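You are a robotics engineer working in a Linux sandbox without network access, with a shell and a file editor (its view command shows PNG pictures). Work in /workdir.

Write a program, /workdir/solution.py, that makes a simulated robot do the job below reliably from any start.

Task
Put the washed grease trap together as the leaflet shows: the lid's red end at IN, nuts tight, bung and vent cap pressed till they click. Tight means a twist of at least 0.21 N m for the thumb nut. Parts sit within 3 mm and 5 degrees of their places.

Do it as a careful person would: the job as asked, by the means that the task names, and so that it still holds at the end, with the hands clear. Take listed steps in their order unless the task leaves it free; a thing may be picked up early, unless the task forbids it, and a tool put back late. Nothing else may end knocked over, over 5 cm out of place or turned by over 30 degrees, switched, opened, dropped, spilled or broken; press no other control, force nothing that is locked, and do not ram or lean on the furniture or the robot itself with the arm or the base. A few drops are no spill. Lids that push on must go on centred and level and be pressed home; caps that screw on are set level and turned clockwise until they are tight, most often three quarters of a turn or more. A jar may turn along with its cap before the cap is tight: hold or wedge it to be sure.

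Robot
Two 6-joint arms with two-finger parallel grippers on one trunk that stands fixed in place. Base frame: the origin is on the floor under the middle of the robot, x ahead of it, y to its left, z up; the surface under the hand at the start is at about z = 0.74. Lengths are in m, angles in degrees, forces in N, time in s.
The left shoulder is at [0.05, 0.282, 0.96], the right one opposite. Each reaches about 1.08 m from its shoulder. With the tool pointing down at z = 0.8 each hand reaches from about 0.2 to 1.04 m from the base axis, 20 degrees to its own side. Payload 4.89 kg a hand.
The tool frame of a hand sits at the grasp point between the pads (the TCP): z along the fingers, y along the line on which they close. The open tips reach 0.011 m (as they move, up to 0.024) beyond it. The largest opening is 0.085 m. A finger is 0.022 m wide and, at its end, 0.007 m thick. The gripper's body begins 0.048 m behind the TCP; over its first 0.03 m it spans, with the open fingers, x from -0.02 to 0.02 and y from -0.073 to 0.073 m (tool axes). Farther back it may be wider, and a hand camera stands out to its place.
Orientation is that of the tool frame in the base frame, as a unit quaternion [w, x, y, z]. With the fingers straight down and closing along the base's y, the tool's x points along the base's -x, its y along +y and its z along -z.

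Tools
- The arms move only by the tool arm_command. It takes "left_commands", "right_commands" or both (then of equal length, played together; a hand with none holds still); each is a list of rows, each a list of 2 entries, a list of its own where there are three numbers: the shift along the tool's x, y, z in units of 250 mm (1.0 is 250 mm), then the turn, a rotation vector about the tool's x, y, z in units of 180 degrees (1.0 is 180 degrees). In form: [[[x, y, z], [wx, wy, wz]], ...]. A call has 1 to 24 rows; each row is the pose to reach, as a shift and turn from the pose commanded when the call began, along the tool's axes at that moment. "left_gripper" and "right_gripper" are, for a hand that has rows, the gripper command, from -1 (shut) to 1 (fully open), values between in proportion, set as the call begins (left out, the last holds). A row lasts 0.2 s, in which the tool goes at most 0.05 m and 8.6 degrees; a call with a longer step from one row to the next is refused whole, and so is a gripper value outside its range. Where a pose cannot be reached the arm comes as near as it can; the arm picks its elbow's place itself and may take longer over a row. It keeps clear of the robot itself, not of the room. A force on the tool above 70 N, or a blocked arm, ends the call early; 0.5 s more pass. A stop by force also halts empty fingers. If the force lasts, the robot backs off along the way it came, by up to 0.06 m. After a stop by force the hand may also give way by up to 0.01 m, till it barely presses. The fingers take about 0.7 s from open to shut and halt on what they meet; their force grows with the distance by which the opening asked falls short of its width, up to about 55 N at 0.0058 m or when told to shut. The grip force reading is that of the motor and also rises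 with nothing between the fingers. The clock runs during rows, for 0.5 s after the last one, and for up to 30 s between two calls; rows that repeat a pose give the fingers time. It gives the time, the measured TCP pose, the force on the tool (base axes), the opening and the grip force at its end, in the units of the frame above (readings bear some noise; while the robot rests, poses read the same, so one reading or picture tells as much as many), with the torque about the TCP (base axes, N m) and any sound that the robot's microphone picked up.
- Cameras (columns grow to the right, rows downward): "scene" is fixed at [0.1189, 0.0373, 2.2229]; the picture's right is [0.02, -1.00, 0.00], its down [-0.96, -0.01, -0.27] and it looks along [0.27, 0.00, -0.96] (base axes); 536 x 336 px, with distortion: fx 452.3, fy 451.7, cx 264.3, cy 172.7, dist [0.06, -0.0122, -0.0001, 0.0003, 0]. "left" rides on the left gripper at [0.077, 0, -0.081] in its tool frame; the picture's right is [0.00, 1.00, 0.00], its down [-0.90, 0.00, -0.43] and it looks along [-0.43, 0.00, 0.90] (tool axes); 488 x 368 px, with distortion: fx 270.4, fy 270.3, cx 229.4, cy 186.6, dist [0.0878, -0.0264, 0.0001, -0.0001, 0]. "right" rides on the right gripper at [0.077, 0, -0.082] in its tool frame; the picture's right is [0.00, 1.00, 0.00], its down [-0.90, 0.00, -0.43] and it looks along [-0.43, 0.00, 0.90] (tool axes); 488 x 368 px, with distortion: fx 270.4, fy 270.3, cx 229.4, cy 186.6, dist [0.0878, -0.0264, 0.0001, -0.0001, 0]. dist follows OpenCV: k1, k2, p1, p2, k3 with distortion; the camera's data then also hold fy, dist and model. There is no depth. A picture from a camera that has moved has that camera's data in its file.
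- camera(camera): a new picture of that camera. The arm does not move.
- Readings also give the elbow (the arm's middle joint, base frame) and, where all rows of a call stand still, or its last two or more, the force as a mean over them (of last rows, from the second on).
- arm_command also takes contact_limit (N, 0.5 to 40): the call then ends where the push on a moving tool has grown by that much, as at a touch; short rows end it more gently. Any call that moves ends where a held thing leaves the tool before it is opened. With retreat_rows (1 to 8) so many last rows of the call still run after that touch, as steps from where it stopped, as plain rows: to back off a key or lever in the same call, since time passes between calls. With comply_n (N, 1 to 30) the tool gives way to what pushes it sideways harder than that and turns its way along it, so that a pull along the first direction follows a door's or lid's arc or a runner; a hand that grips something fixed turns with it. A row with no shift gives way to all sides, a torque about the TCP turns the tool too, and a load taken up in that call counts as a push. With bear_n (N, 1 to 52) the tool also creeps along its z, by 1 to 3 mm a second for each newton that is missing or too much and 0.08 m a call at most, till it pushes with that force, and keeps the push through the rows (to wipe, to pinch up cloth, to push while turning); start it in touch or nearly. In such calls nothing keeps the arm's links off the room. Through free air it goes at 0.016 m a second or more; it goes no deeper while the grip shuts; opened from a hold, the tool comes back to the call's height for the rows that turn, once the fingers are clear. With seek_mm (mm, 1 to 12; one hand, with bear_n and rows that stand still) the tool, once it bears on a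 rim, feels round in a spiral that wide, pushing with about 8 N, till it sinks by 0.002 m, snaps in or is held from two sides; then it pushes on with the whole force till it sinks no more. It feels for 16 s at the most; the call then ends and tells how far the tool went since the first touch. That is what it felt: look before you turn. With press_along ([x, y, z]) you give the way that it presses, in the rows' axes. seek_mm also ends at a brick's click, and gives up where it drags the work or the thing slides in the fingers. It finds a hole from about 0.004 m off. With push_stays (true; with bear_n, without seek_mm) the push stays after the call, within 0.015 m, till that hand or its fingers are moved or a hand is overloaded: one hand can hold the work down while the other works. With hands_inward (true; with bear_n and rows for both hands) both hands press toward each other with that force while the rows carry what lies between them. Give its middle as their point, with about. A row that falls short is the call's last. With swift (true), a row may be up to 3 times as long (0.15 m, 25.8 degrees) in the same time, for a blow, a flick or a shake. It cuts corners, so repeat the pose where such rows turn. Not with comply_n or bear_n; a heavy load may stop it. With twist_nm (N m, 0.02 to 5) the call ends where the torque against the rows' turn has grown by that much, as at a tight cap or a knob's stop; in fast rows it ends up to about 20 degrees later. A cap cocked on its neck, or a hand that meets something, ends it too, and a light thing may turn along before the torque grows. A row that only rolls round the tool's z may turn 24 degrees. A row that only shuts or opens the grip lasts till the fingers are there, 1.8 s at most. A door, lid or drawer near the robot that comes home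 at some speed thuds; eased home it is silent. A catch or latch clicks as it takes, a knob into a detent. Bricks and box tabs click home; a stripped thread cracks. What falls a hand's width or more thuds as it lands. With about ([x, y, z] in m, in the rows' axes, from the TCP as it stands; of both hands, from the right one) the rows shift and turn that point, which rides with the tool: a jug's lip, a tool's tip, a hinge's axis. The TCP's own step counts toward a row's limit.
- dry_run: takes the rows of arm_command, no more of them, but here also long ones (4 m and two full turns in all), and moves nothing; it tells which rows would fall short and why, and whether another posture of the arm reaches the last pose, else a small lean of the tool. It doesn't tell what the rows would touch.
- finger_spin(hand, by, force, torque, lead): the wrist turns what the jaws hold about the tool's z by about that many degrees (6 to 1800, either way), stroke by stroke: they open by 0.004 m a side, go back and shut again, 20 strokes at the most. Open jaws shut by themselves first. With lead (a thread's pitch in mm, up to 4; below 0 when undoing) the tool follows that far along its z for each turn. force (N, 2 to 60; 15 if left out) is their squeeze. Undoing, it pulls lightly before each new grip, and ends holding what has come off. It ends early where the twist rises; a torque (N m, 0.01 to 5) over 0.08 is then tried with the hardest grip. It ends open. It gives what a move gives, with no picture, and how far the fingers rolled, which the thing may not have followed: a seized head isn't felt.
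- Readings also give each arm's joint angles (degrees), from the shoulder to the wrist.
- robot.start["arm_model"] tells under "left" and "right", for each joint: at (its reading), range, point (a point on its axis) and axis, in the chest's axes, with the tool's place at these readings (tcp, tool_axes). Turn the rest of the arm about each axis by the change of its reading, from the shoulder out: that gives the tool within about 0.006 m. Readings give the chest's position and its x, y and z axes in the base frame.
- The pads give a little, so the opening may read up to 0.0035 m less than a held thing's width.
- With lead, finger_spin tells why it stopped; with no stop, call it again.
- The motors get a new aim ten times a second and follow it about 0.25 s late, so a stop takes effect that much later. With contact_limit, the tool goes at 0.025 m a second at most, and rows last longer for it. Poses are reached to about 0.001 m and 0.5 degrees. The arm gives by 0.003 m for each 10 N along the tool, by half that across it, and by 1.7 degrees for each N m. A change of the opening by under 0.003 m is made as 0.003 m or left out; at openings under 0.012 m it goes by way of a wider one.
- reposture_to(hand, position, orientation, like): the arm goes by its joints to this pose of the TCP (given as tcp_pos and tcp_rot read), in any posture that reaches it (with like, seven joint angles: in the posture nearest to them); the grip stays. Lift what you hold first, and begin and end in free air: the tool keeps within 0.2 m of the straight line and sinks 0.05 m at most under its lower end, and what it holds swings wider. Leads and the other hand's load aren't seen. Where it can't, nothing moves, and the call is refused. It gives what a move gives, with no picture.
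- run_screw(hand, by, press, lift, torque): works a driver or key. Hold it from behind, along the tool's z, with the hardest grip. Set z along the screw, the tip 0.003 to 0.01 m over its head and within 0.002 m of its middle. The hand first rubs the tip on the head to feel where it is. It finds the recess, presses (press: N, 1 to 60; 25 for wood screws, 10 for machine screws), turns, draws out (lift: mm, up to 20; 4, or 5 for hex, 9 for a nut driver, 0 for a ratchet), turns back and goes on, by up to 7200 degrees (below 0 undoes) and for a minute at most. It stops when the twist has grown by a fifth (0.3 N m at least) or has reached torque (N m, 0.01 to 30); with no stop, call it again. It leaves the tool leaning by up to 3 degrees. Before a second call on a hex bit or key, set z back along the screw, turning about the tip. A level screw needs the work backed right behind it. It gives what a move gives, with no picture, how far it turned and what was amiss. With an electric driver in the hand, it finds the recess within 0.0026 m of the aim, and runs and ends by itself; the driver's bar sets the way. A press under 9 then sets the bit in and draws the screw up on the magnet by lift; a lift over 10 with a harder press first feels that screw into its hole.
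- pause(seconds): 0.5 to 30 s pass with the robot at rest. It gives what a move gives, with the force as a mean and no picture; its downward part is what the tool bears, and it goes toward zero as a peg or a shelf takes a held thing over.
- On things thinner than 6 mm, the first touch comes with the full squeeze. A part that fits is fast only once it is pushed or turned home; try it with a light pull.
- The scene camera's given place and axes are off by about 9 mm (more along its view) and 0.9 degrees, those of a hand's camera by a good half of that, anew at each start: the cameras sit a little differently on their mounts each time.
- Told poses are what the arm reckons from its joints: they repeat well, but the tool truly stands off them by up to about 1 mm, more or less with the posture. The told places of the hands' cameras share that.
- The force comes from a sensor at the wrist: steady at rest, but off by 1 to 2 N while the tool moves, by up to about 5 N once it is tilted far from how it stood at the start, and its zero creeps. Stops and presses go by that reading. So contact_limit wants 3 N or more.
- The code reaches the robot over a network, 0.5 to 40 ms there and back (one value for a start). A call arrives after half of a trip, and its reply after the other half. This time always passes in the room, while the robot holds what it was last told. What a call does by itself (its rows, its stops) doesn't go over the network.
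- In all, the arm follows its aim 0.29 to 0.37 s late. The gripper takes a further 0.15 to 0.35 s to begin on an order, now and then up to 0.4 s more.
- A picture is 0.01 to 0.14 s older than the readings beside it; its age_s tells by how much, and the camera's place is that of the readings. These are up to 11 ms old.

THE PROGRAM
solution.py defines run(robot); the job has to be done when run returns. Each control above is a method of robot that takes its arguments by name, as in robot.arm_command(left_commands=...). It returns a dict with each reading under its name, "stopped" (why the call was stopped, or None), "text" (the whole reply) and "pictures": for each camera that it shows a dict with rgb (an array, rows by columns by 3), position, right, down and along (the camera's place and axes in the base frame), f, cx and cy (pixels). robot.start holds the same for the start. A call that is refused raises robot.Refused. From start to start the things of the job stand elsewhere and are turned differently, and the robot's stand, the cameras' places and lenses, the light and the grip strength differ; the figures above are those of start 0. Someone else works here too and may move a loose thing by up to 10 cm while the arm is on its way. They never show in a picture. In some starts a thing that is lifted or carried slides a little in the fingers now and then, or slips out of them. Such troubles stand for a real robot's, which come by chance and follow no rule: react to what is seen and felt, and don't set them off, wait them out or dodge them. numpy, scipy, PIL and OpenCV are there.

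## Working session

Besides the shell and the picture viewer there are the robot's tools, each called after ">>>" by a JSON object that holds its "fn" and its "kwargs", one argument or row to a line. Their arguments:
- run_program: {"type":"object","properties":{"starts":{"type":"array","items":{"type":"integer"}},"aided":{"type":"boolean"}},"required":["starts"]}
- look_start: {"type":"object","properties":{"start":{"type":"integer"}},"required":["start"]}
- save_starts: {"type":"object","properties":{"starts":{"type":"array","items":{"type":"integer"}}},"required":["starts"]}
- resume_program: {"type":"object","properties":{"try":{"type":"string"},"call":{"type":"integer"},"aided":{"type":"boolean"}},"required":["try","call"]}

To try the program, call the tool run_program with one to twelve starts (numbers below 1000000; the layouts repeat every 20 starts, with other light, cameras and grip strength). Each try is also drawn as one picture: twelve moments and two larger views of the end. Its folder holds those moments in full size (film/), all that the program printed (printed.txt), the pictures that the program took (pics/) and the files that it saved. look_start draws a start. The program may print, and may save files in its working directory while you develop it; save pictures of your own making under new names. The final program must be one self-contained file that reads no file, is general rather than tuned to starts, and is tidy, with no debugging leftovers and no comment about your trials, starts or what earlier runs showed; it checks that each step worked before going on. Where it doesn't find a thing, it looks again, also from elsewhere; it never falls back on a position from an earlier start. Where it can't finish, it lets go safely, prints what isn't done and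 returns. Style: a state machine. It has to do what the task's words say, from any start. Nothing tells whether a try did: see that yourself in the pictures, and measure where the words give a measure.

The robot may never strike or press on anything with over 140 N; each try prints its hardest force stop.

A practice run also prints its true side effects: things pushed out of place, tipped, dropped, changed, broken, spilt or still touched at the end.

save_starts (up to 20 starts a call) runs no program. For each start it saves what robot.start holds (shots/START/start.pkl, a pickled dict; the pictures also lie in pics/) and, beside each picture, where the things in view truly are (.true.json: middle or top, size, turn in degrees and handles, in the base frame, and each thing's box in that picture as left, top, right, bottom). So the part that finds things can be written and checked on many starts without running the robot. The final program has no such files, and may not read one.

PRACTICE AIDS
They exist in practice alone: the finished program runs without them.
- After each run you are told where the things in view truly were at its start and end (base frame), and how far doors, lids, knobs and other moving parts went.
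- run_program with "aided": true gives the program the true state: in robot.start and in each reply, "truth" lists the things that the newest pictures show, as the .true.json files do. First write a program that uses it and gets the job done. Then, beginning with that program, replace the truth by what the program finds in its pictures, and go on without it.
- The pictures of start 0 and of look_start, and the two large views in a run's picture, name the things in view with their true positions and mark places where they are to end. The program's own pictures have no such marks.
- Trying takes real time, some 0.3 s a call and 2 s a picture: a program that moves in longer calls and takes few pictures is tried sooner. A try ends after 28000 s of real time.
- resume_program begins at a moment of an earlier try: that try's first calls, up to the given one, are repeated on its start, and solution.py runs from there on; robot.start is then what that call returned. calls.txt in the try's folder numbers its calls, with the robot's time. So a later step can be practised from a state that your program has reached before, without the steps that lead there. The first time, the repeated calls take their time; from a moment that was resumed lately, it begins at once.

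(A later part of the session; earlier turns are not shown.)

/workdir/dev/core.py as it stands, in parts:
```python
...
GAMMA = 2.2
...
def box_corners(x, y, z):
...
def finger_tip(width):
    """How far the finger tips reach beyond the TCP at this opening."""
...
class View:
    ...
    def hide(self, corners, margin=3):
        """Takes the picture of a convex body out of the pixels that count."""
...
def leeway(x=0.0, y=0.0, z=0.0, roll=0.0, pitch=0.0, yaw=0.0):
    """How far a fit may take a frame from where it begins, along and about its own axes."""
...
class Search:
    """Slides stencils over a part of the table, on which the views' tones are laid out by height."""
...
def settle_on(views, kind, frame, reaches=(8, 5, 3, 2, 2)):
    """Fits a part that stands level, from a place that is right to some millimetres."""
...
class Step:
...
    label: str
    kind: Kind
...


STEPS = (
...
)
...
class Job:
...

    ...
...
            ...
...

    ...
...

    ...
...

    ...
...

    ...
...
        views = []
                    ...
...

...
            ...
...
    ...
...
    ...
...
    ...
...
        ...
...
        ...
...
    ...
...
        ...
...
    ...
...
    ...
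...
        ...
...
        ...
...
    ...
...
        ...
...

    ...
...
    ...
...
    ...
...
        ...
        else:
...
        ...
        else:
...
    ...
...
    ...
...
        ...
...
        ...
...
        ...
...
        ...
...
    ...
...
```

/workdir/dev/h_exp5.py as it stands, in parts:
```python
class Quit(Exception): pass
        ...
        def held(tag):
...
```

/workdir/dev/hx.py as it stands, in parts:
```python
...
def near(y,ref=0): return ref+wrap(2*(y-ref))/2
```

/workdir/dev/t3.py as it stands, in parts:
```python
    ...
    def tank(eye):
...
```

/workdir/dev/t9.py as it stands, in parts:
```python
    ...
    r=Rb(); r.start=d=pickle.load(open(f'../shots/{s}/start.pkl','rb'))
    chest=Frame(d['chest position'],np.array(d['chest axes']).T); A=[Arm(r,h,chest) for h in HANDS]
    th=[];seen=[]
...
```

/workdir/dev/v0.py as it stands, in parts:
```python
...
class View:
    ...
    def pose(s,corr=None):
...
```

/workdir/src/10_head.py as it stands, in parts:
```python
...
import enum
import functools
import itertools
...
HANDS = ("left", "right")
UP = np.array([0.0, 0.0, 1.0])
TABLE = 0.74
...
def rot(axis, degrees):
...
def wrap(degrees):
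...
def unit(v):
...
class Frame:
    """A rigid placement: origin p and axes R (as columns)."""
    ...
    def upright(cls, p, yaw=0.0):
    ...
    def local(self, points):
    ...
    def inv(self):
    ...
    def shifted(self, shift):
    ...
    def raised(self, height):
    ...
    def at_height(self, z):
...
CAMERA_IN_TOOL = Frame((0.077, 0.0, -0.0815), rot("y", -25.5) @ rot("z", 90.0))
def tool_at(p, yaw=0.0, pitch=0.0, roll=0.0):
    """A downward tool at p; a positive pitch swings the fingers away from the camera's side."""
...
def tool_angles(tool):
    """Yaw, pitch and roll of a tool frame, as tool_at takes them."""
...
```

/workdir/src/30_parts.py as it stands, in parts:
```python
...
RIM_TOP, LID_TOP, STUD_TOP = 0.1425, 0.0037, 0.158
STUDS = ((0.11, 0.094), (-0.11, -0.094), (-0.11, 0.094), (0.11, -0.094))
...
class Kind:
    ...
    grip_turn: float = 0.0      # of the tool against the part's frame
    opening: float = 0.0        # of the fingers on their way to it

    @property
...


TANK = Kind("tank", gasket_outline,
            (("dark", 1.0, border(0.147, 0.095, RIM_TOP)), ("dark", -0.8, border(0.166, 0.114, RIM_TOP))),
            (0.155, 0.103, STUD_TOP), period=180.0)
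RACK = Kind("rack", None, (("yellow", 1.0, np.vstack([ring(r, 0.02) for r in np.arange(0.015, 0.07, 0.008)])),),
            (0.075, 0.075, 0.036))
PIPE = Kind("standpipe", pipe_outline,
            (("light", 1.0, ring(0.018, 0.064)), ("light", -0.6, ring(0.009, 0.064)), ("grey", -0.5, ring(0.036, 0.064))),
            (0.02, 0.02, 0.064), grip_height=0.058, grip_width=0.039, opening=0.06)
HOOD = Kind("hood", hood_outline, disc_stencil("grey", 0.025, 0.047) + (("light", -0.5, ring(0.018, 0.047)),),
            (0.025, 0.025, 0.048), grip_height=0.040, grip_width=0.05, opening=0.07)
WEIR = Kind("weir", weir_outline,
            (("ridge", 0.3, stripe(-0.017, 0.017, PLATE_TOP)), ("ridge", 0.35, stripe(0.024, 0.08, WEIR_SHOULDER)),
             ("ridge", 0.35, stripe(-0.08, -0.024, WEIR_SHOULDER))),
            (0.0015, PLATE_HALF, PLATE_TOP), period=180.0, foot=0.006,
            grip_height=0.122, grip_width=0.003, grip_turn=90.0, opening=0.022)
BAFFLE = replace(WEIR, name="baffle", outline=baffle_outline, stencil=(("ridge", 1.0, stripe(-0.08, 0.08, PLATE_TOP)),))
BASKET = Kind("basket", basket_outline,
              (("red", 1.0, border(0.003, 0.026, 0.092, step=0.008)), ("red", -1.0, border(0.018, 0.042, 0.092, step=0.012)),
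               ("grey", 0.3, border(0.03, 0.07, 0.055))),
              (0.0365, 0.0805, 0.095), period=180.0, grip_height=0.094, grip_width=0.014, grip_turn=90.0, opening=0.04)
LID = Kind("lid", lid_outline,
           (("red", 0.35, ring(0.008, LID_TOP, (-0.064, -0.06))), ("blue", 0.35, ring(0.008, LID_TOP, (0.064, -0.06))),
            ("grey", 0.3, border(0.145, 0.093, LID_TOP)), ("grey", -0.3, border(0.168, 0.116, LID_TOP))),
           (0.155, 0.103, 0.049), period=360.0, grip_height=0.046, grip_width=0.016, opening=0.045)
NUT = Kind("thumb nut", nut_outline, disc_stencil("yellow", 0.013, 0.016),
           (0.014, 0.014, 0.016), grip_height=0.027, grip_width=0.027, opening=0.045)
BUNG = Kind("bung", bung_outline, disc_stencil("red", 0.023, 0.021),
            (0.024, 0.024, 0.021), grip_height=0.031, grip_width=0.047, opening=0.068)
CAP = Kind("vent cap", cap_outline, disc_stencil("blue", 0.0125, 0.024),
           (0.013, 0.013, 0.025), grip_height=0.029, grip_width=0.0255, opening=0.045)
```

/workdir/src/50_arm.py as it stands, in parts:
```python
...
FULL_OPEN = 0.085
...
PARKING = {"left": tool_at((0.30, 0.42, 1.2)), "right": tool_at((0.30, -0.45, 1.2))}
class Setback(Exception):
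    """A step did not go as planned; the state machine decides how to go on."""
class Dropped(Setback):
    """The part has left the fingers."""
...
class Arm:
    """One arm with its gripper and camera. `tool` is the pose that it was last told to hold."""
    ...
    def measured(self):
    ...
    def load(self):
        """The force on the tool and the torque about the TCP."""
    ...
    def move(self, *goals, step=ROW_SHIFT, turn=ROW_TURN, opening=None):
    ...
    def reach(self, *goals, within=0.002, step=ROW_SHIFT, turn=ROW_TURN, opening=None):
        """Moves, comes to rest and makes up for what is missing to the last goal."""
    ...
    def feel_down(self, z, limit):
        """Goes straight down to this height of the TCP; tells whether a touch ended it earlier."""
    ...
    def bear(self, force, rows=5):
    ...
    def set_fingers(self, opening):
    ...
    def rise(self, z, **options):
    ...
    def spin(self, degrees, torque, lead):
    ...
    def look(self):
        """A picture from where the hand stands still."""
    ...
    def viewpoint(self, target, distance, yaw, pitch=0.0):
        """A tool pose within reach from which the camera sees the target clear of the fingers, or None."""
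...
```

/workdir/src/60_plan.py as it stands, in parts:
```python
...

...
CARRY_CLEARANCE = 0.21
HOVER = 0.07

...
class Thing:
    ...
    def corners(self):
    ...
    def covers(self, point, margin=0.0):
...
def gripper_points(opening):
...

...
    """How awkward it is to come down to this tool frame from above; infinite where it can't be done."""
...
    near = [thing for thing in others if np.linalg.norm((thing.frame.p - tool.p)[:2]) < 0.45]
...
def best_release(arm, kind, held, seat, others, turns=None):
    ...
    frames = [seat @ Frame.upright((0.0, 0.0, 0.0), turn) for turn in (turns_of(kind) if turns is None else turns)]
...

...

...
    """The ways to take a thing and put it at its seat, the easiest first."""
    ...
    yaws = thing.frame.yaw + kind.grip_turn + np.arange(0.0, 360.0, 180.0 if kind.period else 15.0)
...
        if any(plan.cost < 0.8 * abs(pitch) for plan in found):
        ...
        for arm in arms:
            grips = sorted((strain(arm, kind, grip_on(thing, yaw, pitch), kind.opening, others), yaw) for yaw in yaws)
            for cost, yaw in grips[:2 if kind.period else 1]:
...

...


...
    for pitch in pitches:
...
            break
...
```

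```bash
cd /workdir
python3 - <<'E'
s=open('src/60_plan.py').read()
s=s.replace('''def strain(arm, kind, tool, others):
    """How awkward it is to come down to this tool frame from above; infinite where it can't be done."""
    points = tool(gripper_points(kind.opening))''','''def strain(arm, kind, tool, opening, others):
    """How awkward it is to come down to this tool frame from above; infinite where it can't be done."""
    points = tool(gripper_points(opening))''')
s=s.replace('''    return min(((strain(arm, kind, frame @ held.inv(), others), frame) for frame in frames), key=lambda option: option[0])''','''    costs = [strain(arm, kind, frame @ held.inv(), kind.release_opening, others) for frame in frames]
    return min(costs), frames[int(np.argmin(costs))]''')
s=s.replace('strain(arm, kind, grip_on(thing, yaw, pitch), others)','strain(arm, kind, grip_on(thing, yaw, pitch), kind.opening, others)')
s=s.replace('''CARRY_CLEARANCE = 0.21
''','''PITCHES = (0.0, 10.0, -10.0, 20.0, -20.0, 30.0, -30.0, 40.0, -40.0)
CARRY_CLEARANCE = 0.21
''').replace('def plans(arms, thing, seat, others, pitches, turns=None):','def plans(arms, thing, seat, others, turns=None):').replace('for pitch in pitches:','for pitch in PITCHES:')
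s+='''def fingertip(pitch, opening):
    """The point of the tool that touches a level top first."""
    return np.array([0.011 * np.sign(pitch), 0.0, finger_tip(opening)])


def touch_plan(arms, kind, point, opening, yaws, others, pitches=PITCHES, offset=fingertip):
    """An arm and a tool frame that bring the fingers to a point from above; the first arm is preferred."""
    options = []
    for pitch in pitches:
        if any(cost < 0.8 * abs(pitch) for cost, _, _ in options):
            break
        for rank, arm in enumerate(arms):
            for yaw in yaws:
                tool = tool_at(point, yaw, pitch) @ Frame(-offset(pitch, opening))
                options.append((strain(arm, kind, tool, opening, others) + 0.8 * abs(pitch) + 10.0 * rank, arm, tool))
    cost, arm, tool = min(options, key=lambda option: option[0])
    if not np.isfinite(cost):
        raise Setback("neither hand can come down on it")
    return arm, tool


'''
open('src/60_plan.py','w').write(s)
s=open('src/30_parts.py').read()
s=s.replace('''    opening: float = 0.0        # of the fingers on their way to it
''','''    opening: float = 0.0        # of the fingers on their way to it

    @property
    def release_opening(self):
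        return self.grip_width + 0.013
''')
open('src/30_parts.py','w').write(s)
E
cat > src/70_job.py <<'E'
# ---------------------------------------------------------------------------------------------
# The job
# ---------------------------------------------------------------------------------------------

@dataclass(frozen=True)
class Step:
    """One part and its seat. Heights are those of the part's foot in the tank's frame."""
    label: str
    kind: Kind
    seat: tuple
    entry: float                # where a part that is off the mark meets the rim
    inside: float               # once it is this low, it has found its way in
    top: float                  # the height of its top when it is home
    press: float = 0.0          # the most force that it may need to go home
    clicks: bool = False
    press_opening: float = 0.0


STEPS = (
    Step("standpipe on the outlet stub", PIPE, (0.095, 0.0, 0.034), 0.0553, 0.0528, 0.098, 50.0, press_opening=0.029),
    Step("hood on the standpipe", HOOD, (0.095, 0.0, 0.058), 0.098, 0.085, 0.106),
    Step("weir in the middle slot", WEIR, (0.0, 0.0, 0.004), RIM_TOP, 0.11, 0.134),
    Step("baffle in the slot towards OUT", BAFFLE, (0.045, 0.0, 0.004), RIM_TOP, 0.11, 0.134),
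    Step("baffle in the slot towards IN", BAFFLE, (-0.045, 0.0, 0.004), RIM_TOP, 0.11, 0.134),
    Step("basket on its ledges", BASKET, (-0.1005, 0.0, 0.040), RIM_TOP, 0.125, 0.1345),
    Step("lid with its red end at IN", LID, (0.0, 0.0, 0.1405), STUD_TOP, 0.145, 0.1895),
    *(Step(f"thumb nut {n} tight", NUT, (x, y, 0.145), STUD_TOP, 0.1545, 0.161) for n, (x, y) in enumerate(STUDS, 1)),
    Step("bung clicked in", BUNG, (-0.1, 0.0, 0.138), 0.1445, 0.1415, 0.159, 50.0, True, 0.02),
    Step("vent cap clicked on", CAP, (0.1, 0.0, 0.145), 0.161, 0.155, 0.170, 50.0, True),
)
NUT_START, NUT_PITCH_MM, NUT_TORQUE = 0.151, 1.0, 0.3
HEIGHT_TOLERANCE = 0.0027
TRAVEL = 1.0
MOST_SETBACKS = 8
SURVEY_POSTS = {"left": (((0.52, 0.25, 1.33), 0.0), ((0.42, 0.25, 1.36), -15.0)),
                "right": (((0.42, -0.15, 1.36), -15.0), ((0.52, -0.15, 1.33), 0.0))}
SURVEY_SHIFTS = ((0.0, 0.0, 0.0), (-0.03, 0.12, 0.0), (-0.03, -0.12, 0.0), (0.06, 0.0, -0.03))
PROBE_PATTERN = [np.zeros(3)] + [radius * rot("z", angle)[:, 0] for radius, angles in (
    (0.0014, (0, 180, 90, 270)), (0.0028, (0, 180, 45, 225, 135, 315, 90, 270)), (0.0045, (0, 180))) for angle in angles]


class State(enum.Enum):
    FIND_TANK = enum.auto()
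    NEXT_STEP = enum.auto()
    SURVEY = enum.auto()
    APPROACH = enum.auto()
    GRIP = enum.auto()
    CARRY = enum.auto()
    INSERT = enum.auto()
    TIGHTEN = enum.auto()
    CHECK = enum.auto()
    RECOVER = enum.auto()
    PUT_BACK = enum.auto()
    WITHDRAW = enum.auto()
    END = enum.auto()


class Job:
    """The state machine. Each state is the method of the same name and returns the next state."""

    def __init__(self, robot):
        chest = Frame(robot.start["chest position"], np.array(robot.start["chest axes"]).T)
        self.robot = robot
        self.arms = [Arm(robot, hand, chest) for hand in HANDS]
        self.arm = self.arms[0]
        self.tank = None            # the tank, once it is found
        self.loose = []             # the parts that wait on the table, as last seen
        self.todo = list(STEPS)
        self.thing = None           # the part in work
        self.plan = None
        self.held = None            # its frame in the tool's, while it is in the hand
        self.taken_at = None        # the tool frame at which it was picked up
        self.clicked = False
        self.setbacks = 0
        self.surveys = 0
        self.failed_state = None

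    def run(self):
        state = State.FIND_TANK
        while state is not State.END:
            try:
                state = getattr(self, state.name.lower())()
            except (Setback, self.robot.Refused) as setback:
                print(f"{self.step.label if self.todo else 'at the end'}: {setback}")
                state = self.after_setback(state, setback)
        for step in self.todo:
            print(f"not done: {step.label}")
        if not self.todo:
            print("the grease trap is put together")

    def after_setback(self, state, setback):
        self.setbacks += 1
        if isinstance(setback, Dropped):
            self.held = None
        if state is State.WITHDRAW:
            return State.END
        if state not in (State.RECOVER, State.PUT_BACK):
            self.failed_state = state
        return State.RECOVER if self.setbacks <= MOST_SETBACKS + 2 else State.WITHDRAW

    @property
    def step(self):
        return self.todo[0]

    @property
    def seat(self):
        return self.tank.frame @ Frame(self.step.seat)

    @property
    def lid_is_on(self):
        return all(step.kind is not LID for step in self.todo)

    def obstacles(self, but=None):
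        return [self.tank] + [thing for thing in self.loose if thing is not but]

    def use(self, arm):
        """Makes this the working arm; the other one waits out of the way."""
        for other in self.arms:
            if other is not arm:
                self.park(other)
        self.arm = arm
        return arm

    @staticmethod
    def park(arm):
        if np.linalg.norm(arm.tool.p - PARKING[arm.name].p) > 0.02:
            arm.rise(TRAVEL + 0.05)
            arm.move(PARKING[arm.name])

    def travel(self, goal, height=TRAVEL, opening=None):
        """Takes the empty working hand over everything on the table to a pose."""
        self.arm.rise(height)
        self.arm.reach(goal.at_height(max(height, goal.p[2])), goal, opening=opening)

    def look_from(self, tool):
        self.travel(tool, TRAVEL + 0.05, FULL_OPEN)
        return self.arm.look()

    def survey_views(self, arm):
        """Wide pictures of this arm's half of the table, from another spot each time round."""
        self.use(arm)
        views = []
        for post, pitch in SURVEY_POSTS[arm.name]:
            tool = tool_at(np.add(post, SURVEY_SHIFTS[self.surveys % len(SURVEY_SHIFTS)]), 0.0, pitch)
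            views.append(self.look_from(tool @ Frame(-CAMERA_IN_TOOL.p)))
        return views

    # -- finding things ---------------------------------------------------------------------------

    def find_tank(self):
        """Finds the tank and, from its rim, how each hand's camera sits on its mount."""
        views = []
        for arm in self.arms:
            arm.mount[:] = 0.0
            wide = self.survey_views(arm)
            if not views:
                places = Search(wide, pixel=0.004).places(TANK, 0.6, 1)
                if not places:
                    self.surveys += 1
                    raise Setback("the tank is not in sight")
                frame = places[0][1]
            frame, close = self.calibrate(arm, frame, wide)
            views += wide + close
        self.tank = Thing(TANK, frame)
        self.take_stock(views)
        return State.NEXT_STEP

    def calibrate(self, arm, frame, wide):
        tools = [arm.viewpoint(frame((0.0, 0.0, RIM_TOP)), 0.265, yaw, -5.0) for yaw in (-75.0, 0.0, 75.0)]
        close = [self.look_from(tool) for tool in tools if tool]
        slack, mount_slack = leeway(0.01, 0.01, yaw=2.0), leeway(0.006, 0.006, 0.01, 0.7, 0.7, 0.7)
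        frame = fit(close + wide, gasket_outline, frame, slack, (14, 10, 7, 5, 3), mount_slack).frame
        ways = [frame @ Frame.upright((0.0, 0.0, 0.0), turn) for turn in (0.0, 180.0)]
        stubs = [fit(close, stub_outline, way, leeway(0.002, 0.002), (4, 3, 2)).score for way in ways]
        frame = ways[int(np.argmax(stubs))]
        frame = fit(close + wide, empty_tank_outline, frame, slack, (4, 3, 2, 2), mount_slack).frame
        agreement = [fit([view], gasket_outline, frame, leeway(1e-4, 1e-4), (2,)).score for view in close]
        if len(close) < 2 or min(agreement) < 0.6 or max(stubs) < min(stubs) + 0.25:
            self.surveys += 1
            raise Setback("the pictures of the tank do not agree")
        return frame, close

    def still_needed(self, kind):
        return sum(step.kind is kind for step in self.todo)

    def take_stock(self, views):
        """Replaces the list of loose parts by what these views show."""
        for view in views:
            view.hide(self.tank.frame(box_corners((-0.155, 0.155), (-0.103, 0.103), (0.135, 0.15))))
            view.hide(self.tank.frame(box_corners((-0.14, 0.14), (-0.085, 0.085), (0.0, 0.14))))
        search = Search(views)
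        self.loose = []
        for kind in (LID, BASKET, RACK, BUNG, HOOD, PIPE, NUT, CAP):
            found = []
            for score, frame in search.places(kind, 0.25, 8 if not kind.period else 2, turn=5.0):
                if self.tank.covers(frame.p, 0.01) or any(thing.covers(frame.p) for thing in self.loose):
                    continue
                if kind.outline:
                    fits = sorted((settle_on([view], kind, frame, (4, 3, 2)) for view in views),
                                  key=lambda result: result.score * (result.count > 30))
                    score, frame = score * np.mean([result.score for result in fits[-2:]]), fits[-1].frame
                found.append((score, frame))
            found.sort(key=lambda candidate: -candidate[0])
            wanted = 1 if kind is RACK else self.still_needed(kind)
            self.loose += [Thing(kind, frame) for score, frame in found[:wanted] if score > 0.3]
        if self.still_needed(BAFFLE):
            self.find_plates()

    def find_plates(self):
        """Looks at the rack from two sides, so that the weir's low shoulders tell it from the baffles."""
        rack = next((thing for thing in self.loose if thing.kind is RACK), None)
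        if rack is None:
            return
        target = rack.frame((0.0, 0.0, 0.11))
        arm = self.use(min(self.arms, key=lambda arm: np.linalg.norm(target - arm.chain.base) - 0.15 * (arm is self.arm)))
        swing = 15.0 * (self.surveys % 3 - 1) if self.surveys else 0.0
        tools = [arm.viewpoint(target, 0.27, yaw + swing) for yaw in (-50.0, 50.0)]
        views = [self.look_from(tool) for tool in tools if tool]
        search = Search(views, target[:2] + [[-0.16], [0.16]], 0.0015)
        for kind in (BAFFLE, WEIR):
            fits = [settle_on(views, kind, frame, (4, 3, 2)) for _, frame in search.places(kind, 0.6, 4, turn=1.5)]
            fits.sort(key=lambda result: -result.score)
            self.loose += [Thing(kind, result.frame) for result in fits[:self.still_needed(kind)] if result.score > 0.7]

    def survey(self):
        """Looks over the whole table again."""
        self.surveys += 1
        arms = sorted(self.arms, key=lambda arm: arm is not self.arm)
        views = [view for arm in arms for view in self.survey_views(arm)]
        self.follow_tank(views)
        self.take_stock(views)
        if not any(thing.kind is self.step.kind for thing in self.loose):
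            raise Setback(f"the {self.step.kind.name} is not in sight")
        return State.APPROACH

    def follow_tank(self, views):
        """Measures the tank, or the lid on it, anew; where it has been moved it is searched for."""
        kind, lift = (LID, 0.1405) if self.lid_is_on else (TANK, 0.0)
        last = self.tank.frame.raised(lift)
        result = settle_on(views, kind, last)
        if result.score < 0.5:
            places = Search(views, last.p[:2] + [[-0.35], [0.35]], 0.004).places(kind, 0.4, 1, last.p[2])
            for _, frame in places:
                turn = 180.0 if kind is TANK and abs(wrap(frame.yaw - last.yaw)) > 90.0 else 0.0
                result = settle_on(views, kind, frame @ Frame.upright((0.0, 0.0, 0.0), turn))
        if result.score < 0.5:
            raise Setback("the tank is not where it was")
        self.tank.frame = result.frame.raised(-lift)

    # -- taking a part ----------------------------------------------------------------------------

    def next_step(self):
        self.setbacks, self.clicked, self.thing = 0, False, None
        return State.APPROACH if self.todo else State.WITHDRAW

    def choose(self):
        """Picks the part, the hand and the grip for this step."""
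        options = [(plan, thing) for thing in self.loose if thing.kind is self.step.kind
                   for plan in plans(self.arms, thing, self.seat, self.obstacles(thing))]
        if not options:
            raise Setback("neither hand can take it there")
        options.sort(key=lambda option: option[0].cost + 3.0 * (option[0].arm is not self.arm))
        self.plan, self.thing = options[0]

    def approach(self):
        kind = self.step.kind
        if not any(thing.kind is kind for thing in self.loose):
            return State.SURVEY
        self.choose()
        arm = self.use(self.plan.arm)
        if kind is LID:
            self.travel(tool_at(self.seat.p, self.plan.release.yaw + self.plan.yaw - self.thing.frame.yaw)
                        .at_height(carry_height(LID)), opening=FULL_OPEN)
            self.follow_tank([arm.look()])
        self.travel(grip_on(self.thing, self.plan.yaw, self.plan.pitch).raised(HOVER), opening=kind.opening)
        self.refind(arm.look())
        return State.GRIP

    def refind(self, view):
        """Measures the part from near, and turns the planned grip with it."""
        result = settle_on([view], self.thing.kind, self.thing.frame, (12, 8, 5, 3, 2))
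        if result.score < 0.55:
            raise Setback(f"the {self.thing.kind.name} is not where it was")
        self.plan.yaw += wrap(result.frame.yaw - self.thing.frame.yaw)
        self.thing.frame = result.frame

    def grip(self):
        arm, kind = self.arm, self.step.kind
        tool = grip_on(self.thing, self.plan.yaw, self.plan.pitch)
        arm.reach(tool.raised(kind.size[2] - kind.grip_height + 0.034), within=0.001)
        if arm.feel_down(tool.p[2], 5.0) and arm.feel_down(tool.p[2], 5.0):
            raise Setback("the fingers met something on their way to it")
        arm.reach(tool)
        self.check_between_fingers()
        arm.set_fingers(0.0)
        if abs(arm.width - kind.grip_width) > 0.003:
            raise Setback("the fingers did not close on it")
        self.taken_at = arm.measured
        yaw = self.plan.yaw - (kind.grip_turn + 180.0 * round((self.plan.yaw - self.thing.frame.yaw - kind.grip_turn) / 180.0)
                               if kind.period else 0.0)
        self.held = arm.measured.inv() @ Frame.upright(self.thing.frame.p, yaw)
        self.held.p[1] = 0.0
        self.loose.remove(self.thing)
        return State.CARRY

    def check_between_fingers(self):
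        result = settle_on([self.arm.look()], self.thing.kind, self.thing.frame, (8, 5, 3, 3))
        if result.score < 0.3:
            raise Setback(f"the {self.thing.kind.name} is not between the fingers")

    # -- setting it in ----------------------------------------------------------------------------

    def release_tool(self):
        """The tool frame that brings the part, as it is held, to its seat."""
        return self.tank.frame @ self.release_in_tank @ self.held.inv()

    def carry(self):
        arm, kind = self.arm, self.step.kind
        self.release_in_tank = Frame(self.step.seat, rot("z", self.plan.release.yaw - self.tank.frame.yaw))
        if kind.period:
            self.release_in_tank.R = rot("z", 180.0 * round(self.release_in_tank.yaw / 180.0))
        height = carry_height(kind)
        arm.rise(height, step=0.015)
        above = self.release_tool().at_height(height)
        ways = [Frame(above.p, arm.tool.R), above] if kind is LID else [above]
        arm.reach(*ways, step=0.03, turn=6.0)
        view = arm.look()
        self.measure_hold(view)
        if kind is not LID:
            view.hide(Thing(kind, view.tool @ self.held).corners())
            self.follow_tank([view])
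        return State.INSERT

    def measure_hold(self, view):
        """Measures where the part sits in the hand, in case it has slid."""
        kind = self.step.kind
        if abs(self.arm.width - kind.grip_width) > 0.003:
            raise Dropped("it is no longer in the fingers")
        slack = {WEIR: leeway(0.001, 0.003), BAFFLE: leeway(0.001, 0.003),
                 BASKET: leeway(0.001, 0.003, 0.004, 1.0, 0.5, 0.5),
                 LID: leeway(0.003, 0.001, 0.004, 0.5, 1.0, 0.5)}.get(kind, leeway(0.003, 0.001, 0.004))
        result = fit([view], kind.outline, view.tool @ self.held, slack, (14, 9, 6, 4, 3, 2))
        if result.score > 0.5:
            self.held = view.tool.inv() @ result.frame

    def insert(self):
        arm, step = self.arm, self.step
        home = self.release_tool()

        def tool_z(foot):
            return home.p[2] + foot - step.seat[2]

        def foot():
            return arm.measured.p[2] - home.p[2] + step.seat[2]

        slides = step.kind in (WEIR, BAFFLE, BASKET)
        shift = np.zeros(3)
        for attempt in range(1, len(PROBE_PATTERN) + 1):
            aim = home.shifted(shift)
            arm.reach(aim.at_height(tool_z(step.entry + (0.012 if attempt == 1 or slides else 0.006))), within=0.0005)
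            free = arm.load
            if arm.feel_down(tool_z(step.inside - 0.003), 4.0) and foot() > step.inside:
                arm.bear(4.0 if slides else 8.0)
            if foot() < step.inside:
                break
            if slides:
                torque = (arm.load - free)[1]
                shift = shift - 0.0012 * unit(np.cross(UP, torque))
            elif attempt < len(PROBE_PATTERN):
                shift = rot("z", tool_angles(home)[0]) @ PROBE_PATTERN[attempt]
            arm.move(arm.tool.raised(0.005))
        else:
            raise Setback("it does not go in")
        bottom = NUT_START if step.kind is NUT else step.seat[2]
        for _ in range(6):
            arm.feel_down(tool_z(bottom - 0.012), 7.0)
            if foot() < bottom + 0.011 or step.kind in (PIPE, CAP):
                break
            ease = 0.0003 * (arm.load - free)[0] * (1.0, 1.0, 0.0)
            if step.kind is BASKET:
                ease = ease - 0.001 * self.tank.frame.R[:, 0]
            arm.move(arm.tool.shifted(ease + 0.003 * UP))
        else:
            raise Setback("it sticks on its way down")
        arm.sounds = ""
        if step.press and abs(self.plan.pitch) < 5.0:
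            arm.bear(20.0, 8)
        self.let_go()
        return State.TIGHTEN if step.kind is NUT else State.CHECK

    def let_go(self):
        self.arm.set_fingers(self.step.kind.release_opening)
        self.held = None
        self.arm.move(self.arm.tool.raised(0.04), step=0.02)

    def come_over(self, arm, tool, opening):
        """Brings the fingers to just over a pose at the tank, by the short way if they are near."""
        hover = tool.raised(0.035)
        if arm is self.arm and np.linalg.norm((arm.tool.p - tool.p)[:2]) < 0.03 \
                and abs(wrap(tool_angles(arm.tool)[0] - tool_angles(tool)[0])) < 20.0:
            arm.rise(hover.p[2])
            arm.reach(hover, opening=opening)
        else:
            self.use(arm)
            self.travel(hover, opening=opening)

    def near_arms(self):
        return sorted(self.arms, key=lambda arm: arm is not self.arm)

    def tighten(self):
        """Grips the nut upright on its stud and turns it down until the twist rises."""
        nut = self.seat.at_height(TABLE + NUT_START)
        arm, tool = touch_plan(self.near_arms(), NUT, nut((0.0, 0.0, NUT.grip_height)), NUT.opening,
                               np.arange(0.0, 360.0, 15.0), self.obstacles(), (0.0,), lambda *_: np.zeros(3))
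        self.come_over(arm, tool, NUT.opening)
        result = fit([arm.look()], nut_outline, nut, leeway(0.002, 0.002, 0.002))
        if result.score < 0.5:
            raise Dropped("the nut is not on its stud")
        tool = Frame(result.frame((0.0, 0.0, NUT.grip_height)), tool.R)
        arm.reach(tool.raised(0.016), within=0.0007)
        arm.feel_down(tool.p[2], 6.0)
        for _ in range(4):
            stop = arm.spin(1080.0, NUT_TORQUE, NUT_PITCH_MM)
            if stop:
                break
        arm.set_fingers(NUT.opening)
        arm.move(arm.tool.raised(0.03))
        if "rose to the torque" not in (stop or ""):
            raise Setback(f"the nut did not come tight ({stop})")
        return State.CHECK

    def check(self):
        """Feels for the part's top with the finger tips, and presses a push fit home."""
        step = self.step
        top = self.seat.at_height(TABLE + step.top)
        yaws = self.tank.frame.yaw + step.kind.grip_turn + np.arange(0.0, 360.0, 180.0 if step.kind.period else 15.0)
        arm, tool = touch_plan(self.near_arms(), step.kind, top.p, step.press_opening, yaws, self.obstacles())
        self.clicked = self.clicked or "snap" in self.arm.sounds
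        self.come_over(arm, tool, step.press_opening)
        arm.sounds = ""
        if not arm.feel_down(tool.p[2] - 0.006, 4.0):
            raise Dropped(f"the {step.kind.name} is not at its seat")
        if step.press and not self.clicked:
            for force in (25.0, 38.0, step.press):
                arm.bear(force, 8)
                self.clicked = "snap" in arm.sounds
                if self.clicked or not step.clicks and arm.measured.p[2] - tool.p[2] < 0.0005:
                    break
        else:
            arm.bear(5.0, 4)
        excess = arm.measured.p[2] - tool.p[2]
        arm.move(arm.tool.raised(0.03))
        if abs(excess) > HEIGHT_TOLERANCE:
            raise Setback(f"it stands {1000.0 * excess:.0f} mm over its seat")
        if step.clicks and not self.clicked:
            raise Setback("it has not clicked")
        print(f"done: {step.label}")
        self.todo.pop(0)
        return State.NEXT_STEP

    # -- setbacks and the end ---------------------------------------------------------------------

    def recover(self):
        if self.held is not None:
            return State.CARRY if self.setbacks % 3 and self.setbacks < MOST_SETBACKS else State.PUT_BACK
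        if self.failed_state is State.GRIP:
            self.arm.set_fingers(self.step.kind.opening)
        self.arm.rise(TRAVEL, step=0.025)
        if self.setbacks >= MOST_SETBACKS:
            return State.WITHDRAW
        return State.FIND_TANK if self.tank is None else State.SURVEY

    def put_back(self):
        """Sets the held part down where it was taken from."""
        arm, height = self.arm, carry_height(self.step.kind)
        arm.rise(height, step=0.015)
        arm.reach(Frame(arm.tool.p, self.taken_at.R), self.taken_at.at_height(height), self.taken_at.raised(0.045),
                  within=0.0007, step=0.03)
        for _ in range(2):
            arm.feel_down(self.taken_at.p[2] - 0.005, 5.0)
        self.let_go()
        return State.RECOVER

    def withdraw(self):
        for arm in self.arms:
            self.park(arm)
        return State.END


def run(robot):
    Job(robot).run()
E
sed -i 's/^import functools/import enum\nimport functools/' src/10_head.py
cat > dev/h_log.py <<'E'

# ---- development logging ----
import pickle, time as _time, traceback
np.set_printoptions(precision=1,suppress=True,linewidth=170)
SKIP=globals().get('SKIP',())
class Spy:
    def __init__(s,r): s.r=r; s.start=r.start; s.Refused=r.Refused; s.t=0; s.truth=[]; s.pics=[]
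    def __getattr__(s,n):
        f=getattr(s.r,n)
        def call(**k):
            o=f(**k); s.t=o.get('t',s.t)
            if n=='camera': s.truth=o.get('truth',[])
            return o
        return call
LOG=[]
def log(*a): LOG.append(f'[{SPY.t:.0f}] '+' '.join(str(x) for x in a))
_print=print
def print(*a):
    log('##',*a)
    if not a[0].startswith('done'): _print(f'[{SPY.t:.0f}]',*a)
TN={TANK:'grease trap tank',PIPE:'standpipe',HOOD:'pipe hood',WEIR:'weir plate',BAFFLE:'baffle plate',BASKET:'scrap basket',LID:'grease trap lid',NUT:'thumb nut',BUNG:'inspection bung',CAP:'vent cap'}
_fit=fit
def fit(views,shape,frame,freedom,*a,**k):
    r=_fit(views,shape,frame,freedom,*a,**k)
    if JOB.verbose:
        kind=next((q for q in TN if q.outline is shape),None); e=''
        c=[t for t in SPY.truth if kind and t['name']==TN[kind]]
        if c:
            m=r.frame((0,0,kind.size[2]/2)); t=min(c,key=lambda t:np.linalg.norm(m-t['centre']))
            e=f"err {views[0].tool.R.T@(m-t['centre'])*1e3}"+(f" {wrap(2*(r.frame.yaw-t['yaw']))/2:.1f}" if kind.period else '')+(f" tilt {t['tilt']}" if t['tilt'] else '')
        log(f'   fit {shape.__name__[:-8]} {r.score:.2f}/{r.count} d={frame.local(r.frame.p)*1e3} {wrap(r.frame.yaw-frame.yaw):.1f}',e)
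        views[0].fits=getattr(views[0],'fits',[])+[(shape.__name__,r.frame.p,r.frame.R)]
    return r
def _wrap(cls,name,after=None,before=None):
    f=getattr(cls,name)
    def g(s,*a,**k):
        if before: before(s,*a,**k)
        o=f(s,*a,**k)
        if after: after(s,o,*a,**k)
        return o
    setattr(cls,name,g)
def where(a):
    return f"{(JOB.tank.frame.local(a.measured.p)*1e3)} F={a.load[0]@JOB.tank.frame.R} T={a.load[1]@JOB.tank.frame.R*100}"
_wrap(Arm,'feel_down',lambda s,o,z,l:log('   feel',o,where(s)))
_wrap(Arm,'bear',lambda s,o,f,*a:log('   bear',f,where(s),s.reading.get('heard','')))
_wrap(Arm,'spin',lambda s,o,*a:log('   spin',s.reading.get('fingers rolled'),o,where(s)))
_wrap(Arm,'reach',lambda s,o,*g,**k:log('   reached',(s.measured.p-g[-1].p)*1e3) if k.get('within',1)<.0006 else None)
def _look(s,o):
    o.state=JOB.now; o.hand=s.name; o.t=SPY.t; o.truth=SPY.truth; SPY.pics.append(o)
_wrap(Arm,'look',_look)
def _state(n):
    def b(s): s.now=n; s.verbose=n not in('find_tank','survey'); log(n,s.step.label if s.todo and n=='approach' else '')
    return b
for _s in State:
    if _s is not State.END: _wrap(Job,_s.name.lower(),before=_state(_s.name.lower()))
_wrap(Job,'choose',lambda s,o:log('   plan',s.plan.arm.name,f'yaw {s.plan.yaw:.0f} pitch {s.plan.pitch} cost {s.plan.cost:.0f}'))
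_wrap(Job,'take_stock',lambda s,o,v:log('   stock',[(t.kind.name[:5],*np.round(t.frame.p[:2]*1e3).astype(int).tolist()) for t in s.loose]))
_wrap(Job,'calibrate',lambda s,o,a,*r:log('   mount',a.mount*([1e3]*3+[57.3]*3),o[0].p*1e3,round(o[0].yaw,1)))
def run(robot):
    global SPY,JOB
    SPY=Spy(robot); JOB=Job(SPY); JOB.verbose=False; JOB.now=''
    JOB.todo=[s for s in JOB.todo if not any(k in s.label for k in SKIP)]
    try: JOB.run()
    except Exception: _print(traceback.format_exc()[-900:])
    finally:
        open('log.txt','w').write('\n'.join(LOG)+'\n')
        out=[]
        for v in SPY.pics:
            d=dict(vars(v)); d['light']=(255*d['light']**(1/GAMMA)+.5).astype(np.uint8)
            for k in('told','tool'): d[k]=(d[k].p,d[k].R)
            out.append(d)
        pickle.dump(out,open('views.pkl','wb'))
E
echo "SKIP=('nut 3','nut 4')" > dev/skip.py
dev/build.sh skip log
```

```text
(no output)
```

>>> {"fn": "run_program", "kwargs": {
  "starts": [0],
  "aided": true
}}

```text
start 0: the program ran to its end; ended at 1768 s after 1153 calls; force stops 0; side effects: none; picture: runs/011_start0/film.png
truly, at the start (base frame, m): grease trap tank middle [0.61, 0.131, 0.819], turned -80.0 degrees; baffle plate middle [0.695, -0.255, 0.811], turned -80.0 degrees; weir plate middle [0.688, -0.214, 0.811], turned -80.0 degrees; baffle plate middle [0.702, -0.294, 0.811], turned -80.0 degrees; scrap basket middle [0.656, -0.122, 0.787], turned -83.0 degrees; standpipe middle [0.515, -0.189, 0.772], turned 74.0 degrees; pipe hood middle [0.41, -0.14, 0.764], turned -2.0 degrees; grease trap lid middle [0.559, 0.474, 0.764], turned 165.0 degrees; thumb nut middle [0.446, 0.275, 0.748], turned -107.0 degrees; thumb nut middle [0.441, 0.214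, 0.748], turned 73.0 degrees; thumb nut middle [0.371, 0.23, 0.748], turned 106.0 degrees; thumb nut middle [0.409, 0.096, 0.748], turned 72.0 degrees; inspection bung middle [0.424, -0.009, 0.75], turned 79.0 degrees; vent cap middle [0.407, -0.076, 0.752], turned -14.0 degrees; grease trap leaflet middle [0.934, 0.221, 0.873], turned -90.0 degrees; baffle holder middle [0.695, -0.253, 0.758], turned -80.0 degrees
truly, at the end (base frame, m): grease trap tank middle [0.611, 0.131, 0.819], turned -80.0 degrees; scrap basket middle [0.595, 0.229, 0.827], turned -80.0 degrees; grease trap lid middle [0.612, 0.131, 0.905], turned -80.0 degrees; thumb nut middle [0.446, 0.275, 0.748], turned -107.0 degrees; thumb nut middle [0.44, 0.212, 0.748], turned 75.0 degrees; thumb nut middle [0.722, 0.038, 0.893], turned 13.0 degrees; thumb nut middle [0.41, 0.096, 0.748], turned 70.0 degrees; inspection bung middle [0.424, -0.009, 0.75], turned 79.0 degrees; vent cap middle [0.407, -0.076, 0.752], turned -14.0 degrees
[682] thumb nut 1 tight: neither hand can come down on it
[851] thumb nut 1 tight: it does not go in
[985] thumb nut 1 tight: it does not go in
[1168] thumb nut 1 tight: it does not go in
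[1303] thumb nut 1 tight: it does not go in
[1432] thumb nut 1 tight: it does not go in
[1616] thumb nut 1 tight: it does not go in
[1746] thumb nut 1 tight: it does not go in
[1768] not done: thumb nut 1 tight
[1768] not done: thumb nut 2 tight
[1768] not done: bung clicked in
[1768] not done: vent cap clicked on
```

```bash
cd /workdir; d=$(ls -d runs/*_start0 | tail -1); cut -c1-200 $d/log.txt | head -130
```

```text
[0] find_tank 
[18]    mount [-2.6 -2.7 -0.9 -0.5 -0.4  0.3] [610.1 131.3 740. ] -80.5
[35]    mount [ 4.7 -0.8  2.1  0.6  0.4  0.1] [611.2 129.9 740. ] -80.4
[47]    stock [('lid', 562, 473), ('baske', 657, -123), ('rack', 697, -293), ('bung', 425, -10), ('hood', 409, -140), ('stand', 517, -189), ('thumb', 441, 214), ('thumb', 371, 230), ('vent ', 408, -77
[47] next_step 
[47] approach standpipe on the outlet stub
[47]    plan right yaw 15 pitch 0.0 cost 6
[51]    fit pipe 0.98/116 d=[-0.5 -0.1  0. ] 0.0 err [-1.1 -0.6 -0. ]
[51] grip 
[55]    feel False [ 298.8 -147.1   57.9] F=[-0.2  0.2 -0.1] T=[-5.4 -2.1  0. ]
[56]    fit pipe 0.77/116 d=[-0.4 -0.2  0. ] 0.0 err [-0.6 -0.6 -0. ]
[58] carry 
[66]    fit pipe 0.80/73 d=[ 0.3 -0.9 -0.4] 0.0 err [-0.  -0.8  0.6]
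[66]    fit gasket 0.98/86 d=[0.1 0.3 0. ] -0.1 err [ 1.4 -1.3  0. ] -0.5
[66] insert 
[69]    reached [-0.1 -0.3  0.1]
[70]    feel False [ 95.1  -0.9 110. ] F=[-2.1 -0.4  2.1] T=[ 0.5 15.1  0. ]
[71]    feel True [ 94.7  -1.1 107.7] F=[-1.5  1.3 -1.7] T=[-4.6  2.8  0. ]
[73]    bear 20.0 [ 94.3  -0.6 102.9] F=[-2.1 -3.6 17.3] T=[-17.9  14.2   1. ] 
[76] check 
[82]    feel True [ 94.9  -0.4 132.2] F=[-0.3  0.2  1. ] T=[-8.9  1.5  0. ]
[85]    bear 25.0 [ 94.6  -0.  121.6] F=[-0.1 -2.6 18.3] T=[-23.8   9.1   1. ] 
[86] ## done: standpipe on the outlet stub
[86] next_step 
[86] approach hood on the standpipe
[86]    plan right yaw 45 pitch 0.0 cost 7
[92]    fit hood 0.79/64 d=[ 1.7 -1.5  0. ] 0.0 err [ 0.6 -1.3  0. ]
[92] grip 
[96]    feel False [ 234.5 -243.4   40.2] F=[-0.3 -0.4  0. ] T=[ 4.3 -4.8  0. ]
[97]    fit hood 0.77/64 d=[ 0.1 -0.   0. ] 0.0 err [ 0.6 -1.4  0. ]
[99] carry 
[106]    fit hood 0.85/39 d=[ 0.9 -0.6 -0.2] 0.0 err [ 0.2 -0.5  0.2]
[106]    fit gasket 0.99/80 d=[-0.   0.1  0. ] 0.0 err [ 1.4 -1.5  0. ] -0.5
[106] insert 
[111]    reached [-0.4  0.1  0.2]
[113]    feel False [ 96.   -0.9 123.1] F=[-0.  -0.6 -0.1] T=[ 9.4  1.5 -1. ]
[115]    feel True [95.9 -0.9 98.6] F=[0.1 0.4 1.4] T=[-1.3  4.3  0. ]
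[117] check 
[126]    feel True [ 95.2   0.  130. ] F=[-0.  -0.2  1.1] T=[ 8.6  2.6 -1. ]
[127]    bear 5.0 [ 95.2  -0.1 130. ] F=[ 0.4 -1.7  6.4] T=[ 1.5 -3.3 -1. ] 
[128] ## done: hood on the standpipe
[128] next_step 
[128] approach weir in the middle slot
[128]    plan right yaw 370 pitch 0.0 cost 5
[133]    fit weir 0.82/100 d=[ 0.3 -0.3  0. ] -0.0 err [-1.4 -0.3 -0. ] -0.5
[133] grip 
[137]    feel False [351.8  19.6 128.1] F=[-0.2  0.1  0.1] T=[-2.5 -2.6  0. ]
[138]    fit weir 0.34/100 d=[-1. -0.  0.] -1.7 err [-1.4 -1.3 -0. ] -2.2
[140] carry 
[146]    fit weir 0.65/34 d=[-1.4 -0.3  0. ] 0.0 err [-1.2 -0.8 -0.3] -0.6
[146]    fit gasket 0.97/151 d=[-0.1 -0.   0. ] 0.1 err [-1.4 -1.3 -0. ] -0.4
[146] insert 
[152]    reached [ 0.5 -0.5 -0.2]
[154]    feel False [ -0.3  -0.5 228.7] F=[ 0.4  0.  -1.6] T=[ 1.  -6.2 -4. ]
[160]    feel True [ -0.7   0.6 126.1] F=[ 0.3 -1.3  1.2] T=[16.3  0.3 -1. ]
[162] check 
[167]    feel True [  0.   -0.1 157.9] F=[ 0.1 -0.3  1. ] T=[ 7.2  0.8 -2. ]
[168]    bear 5.0 [ -0.3  -0.2 157.9] F=[ 0.5 -0.9  5.6] T=[-5.1  5.9 -3. ] 
[169] ## done: weir in the middle slot
[169] next_step 
[169] approach baffle in the slot towards OUT
[169]    plan right yaw 370 pitch 0.0 cost 8
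[175]    fit baffle 0.76/94 d=[ 0.1 -0.   0. ] 0.0 err [-1.2 -2.8 -0. ] -0.5 tilt 2
[175] grip 
[179]    feel False [396.7  18.6 128.4] F=[-0.  -0.6  0. ] T=[ 7.7 -2.3  1. ]
[180]    fit baffle 0.45/64 d=[ 0.  -0.3  0. ] -0.4 err [-1.4 -2.7 -0. ] -0.8 tilt 2
[181] carry 
[188]    fit baffle 0.36/30 d=[0.2 0.  0. ] 0.0 err [-0.4  1.  -0. ] 0.4
[188]    fit gasket 0.91/151 d=[ 0.2 -0.1  0. ] 0.0 err [-1.3 -1.5 -0. ] -0.3
[188] insert 
[194]    reached [ 0.7  0.4 -0.3]
[195]    feel True [ 45.7   0.7 263.9] F=[ 0.1 -0.3 -1.5] T=[ 6.3  1.  -1. ]
[197]    bear 4.0 [ 45.5   0.  263.3] F=[ 0.1 -1.   2.3] T=[22.7 -3.9 -2. ] 
[203]    reached [ 0.4  0.7 -0.5]
[205]    feel False [ 45.5  -0.8 229.5] F=[-0.6 -0.3 -1.8] T=[ 6.1 -0.   3. ]
[210]    feel True [ 44.8  -1.3 126.6] F=[-3.8  1.  -2.7] T=[1.8 4.8 2. ]
[214] check 
[218]    feel True [ 46.3   0.2 158. ] F=[-0.3  0.2  0.9] T=[ 0.3 -4.1  0. ]
[220]    bear 5.0 [ 46.    0.1 158. ] F=[-0.  -0.8  5.9] T=[-5.3 -1.1 -1. ] 
[220] ## done: baffle in the slot towards OUT
[220] next_step 
[220] approach baffle in the slot towards IN
[220]    plan right yaw 369 pitch 0.0 cost 5
[225]    fit baffle 0.74/94 d=[ 0.3 -2.7  0. ] -0.1 err [-3.7 -0.8  0. ] 0.4
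[225] grip 
[230]    feel False [436.2  20.9 128.5] F=[-0.3 -0.2  0.6] T=[ 4.3 -4.8 -1. ]
[231]    fit baffle 0.58/66 d=[-0.   0.4  0. ] -0.1 err [-3.3 -0.8  0. ] 0.2
[232] carry 
[240]    fit baffle 0.63/30 d=[-0.9  0.   0. ] 0.0 err [-3.7 -0.9 -0.2] 0.4
[240]    fit gasket 0.92/138 d=[-0.5 -0.1  0. ] -0.1 err [-1.2 -1.   0. ] -0.5
[240] insert 
[246]    reached [ 0.5 -0.7  0.1]
[247]    feel True [-45.1   0.2 264.4] F=[ 0.2 -0.1 -2.4] T=[3.5 2.5 0. ]
[249]    bear 4.0 [-44.7   0.3 264. ] F=[-0.3  1.2  2.2] T=[-17.8   3.   -4. ] 
[255]    reached [0.  0.5 0.3]
[256]    feel True [-46.1  -0.2 263.2] F=[ 0.3 -0.2 -2.3] T=[ 4.8  4.3 -1. ]
[258]    bear 4.0 [-45.8   1.  261.9] F=[0.2 0.6 2.7] T=[-17.8   3.   -1. ] 
[264]    reached [ 0.  -0.4 -0. ]
[266]    feel True [-44.9   1.4 262.4] F=[-0.  -0.1 -2.5] T=[-1.2 -0.8 -1. ]
[267]    bear 4.0 [-44.3   2.2 261.4] F=[-0.2  0.7  2.4] T=[-39.6  -0.4  -1. ] 
[273]    reached [-0.6  0.8  0.2]
[275]    feel True [-45.9   2.4 261.7] F=[-0.4 -0.1 -2. ] T=[-4.9 -5.3 -1. ]
[276]    bear 4.0 [-45.8   2.9 261.5] F=[-0.1  1.2  2.1] T=[-22.4  -0.3   0. ] 
[282]    reached [-0.3  0.3  0.2]
[285]    feel False [-45.7   5.1 230.1] F=[ 0.   0.2 -1.8] T=[-2.3 -1.6  0. ]
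[289]    feel True [-45.8   2.9 150.1] F=[ 0.5 -4.2 -3. ] T=[-1.6  2.3 -6. ]
[292]    feel True [-45.6   3.  141.9] F=[-0.4 -1.6 -2.8] T=[-2.6 -3.6 -1. ]
[294]    feel True [-45.4   3.  126.7] F=[ 0.3 -0.9 -1.3] T=[17.6  2.1 -1. ]
[297] check 
[301]    feel True [-44.8   0.5 158. ] F=[-0.   0.3  1.1] T=[ 0.8 -1.2 -1. ]
[303]    bear 5.0 [-44.9   0.4 157.9] F=[-0.2 -0.5  4.1] T=[ 2.3 -4.4 -1. ] 
[304] ## done: baffle in the slot towards IN
[304] next_step 
[304] approach basket on its ledges
[304]    plan left yaw 367 pitch 0.0 cost 14
[314]    fit basket 0.92/114 d=[1.3 0.7 0. ] 0.3 err [-0.3  0.1 -0.5] 0.5
[314] grip 
[319]    feel False [255.6   2.4  94.9] F=[1.3 0.2 0.5] T=[-2.3 16.6  0. ]
[320]    fit basket 0.66/96 d=[ 0.1 -0.3  0. ] -0.1 err [-0.5  0.2 -0.5] 0.4
[321] carry 
[328]    fit basket 0.74/62 d=[ 0.2 -0.5 -0.9] 0.1 err [-0.2  0.4  0.6] -0.1
[328]    fit gasket 0.95/61 d=[-1.3 -1.3  0. ] -0.2 err [0.1 0.3 0. ] -0.6
[328] insert 
[334]    reached [-0.4  0.1 -0.9]
[335]    feel True [-101.1   -0.   236.5] F=[ 0.7  0.6 -1.3] T=[-9.9  7.7  0. ]
[337]    bear 4.0 [-101.1   -0.   236.2] F=[ 0.3 -0.6  2.5] T=[23.1 23.5  4. ] 
[342]    reached [ 0.1  0.2 -0.1]
[343]    feel True [-100.    -0.5  237.1] F=[ 0.4  0.1 -1.2] T=[5.1 6.3 0. ]
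[345]    bear 4.0 [-99.9  -1.3 236.4] F=[ 1.3 -0.6  2.4] T=[19.7 21.1  0. ] 
[351]    reached [-0.3 -0.1  0.6]
```

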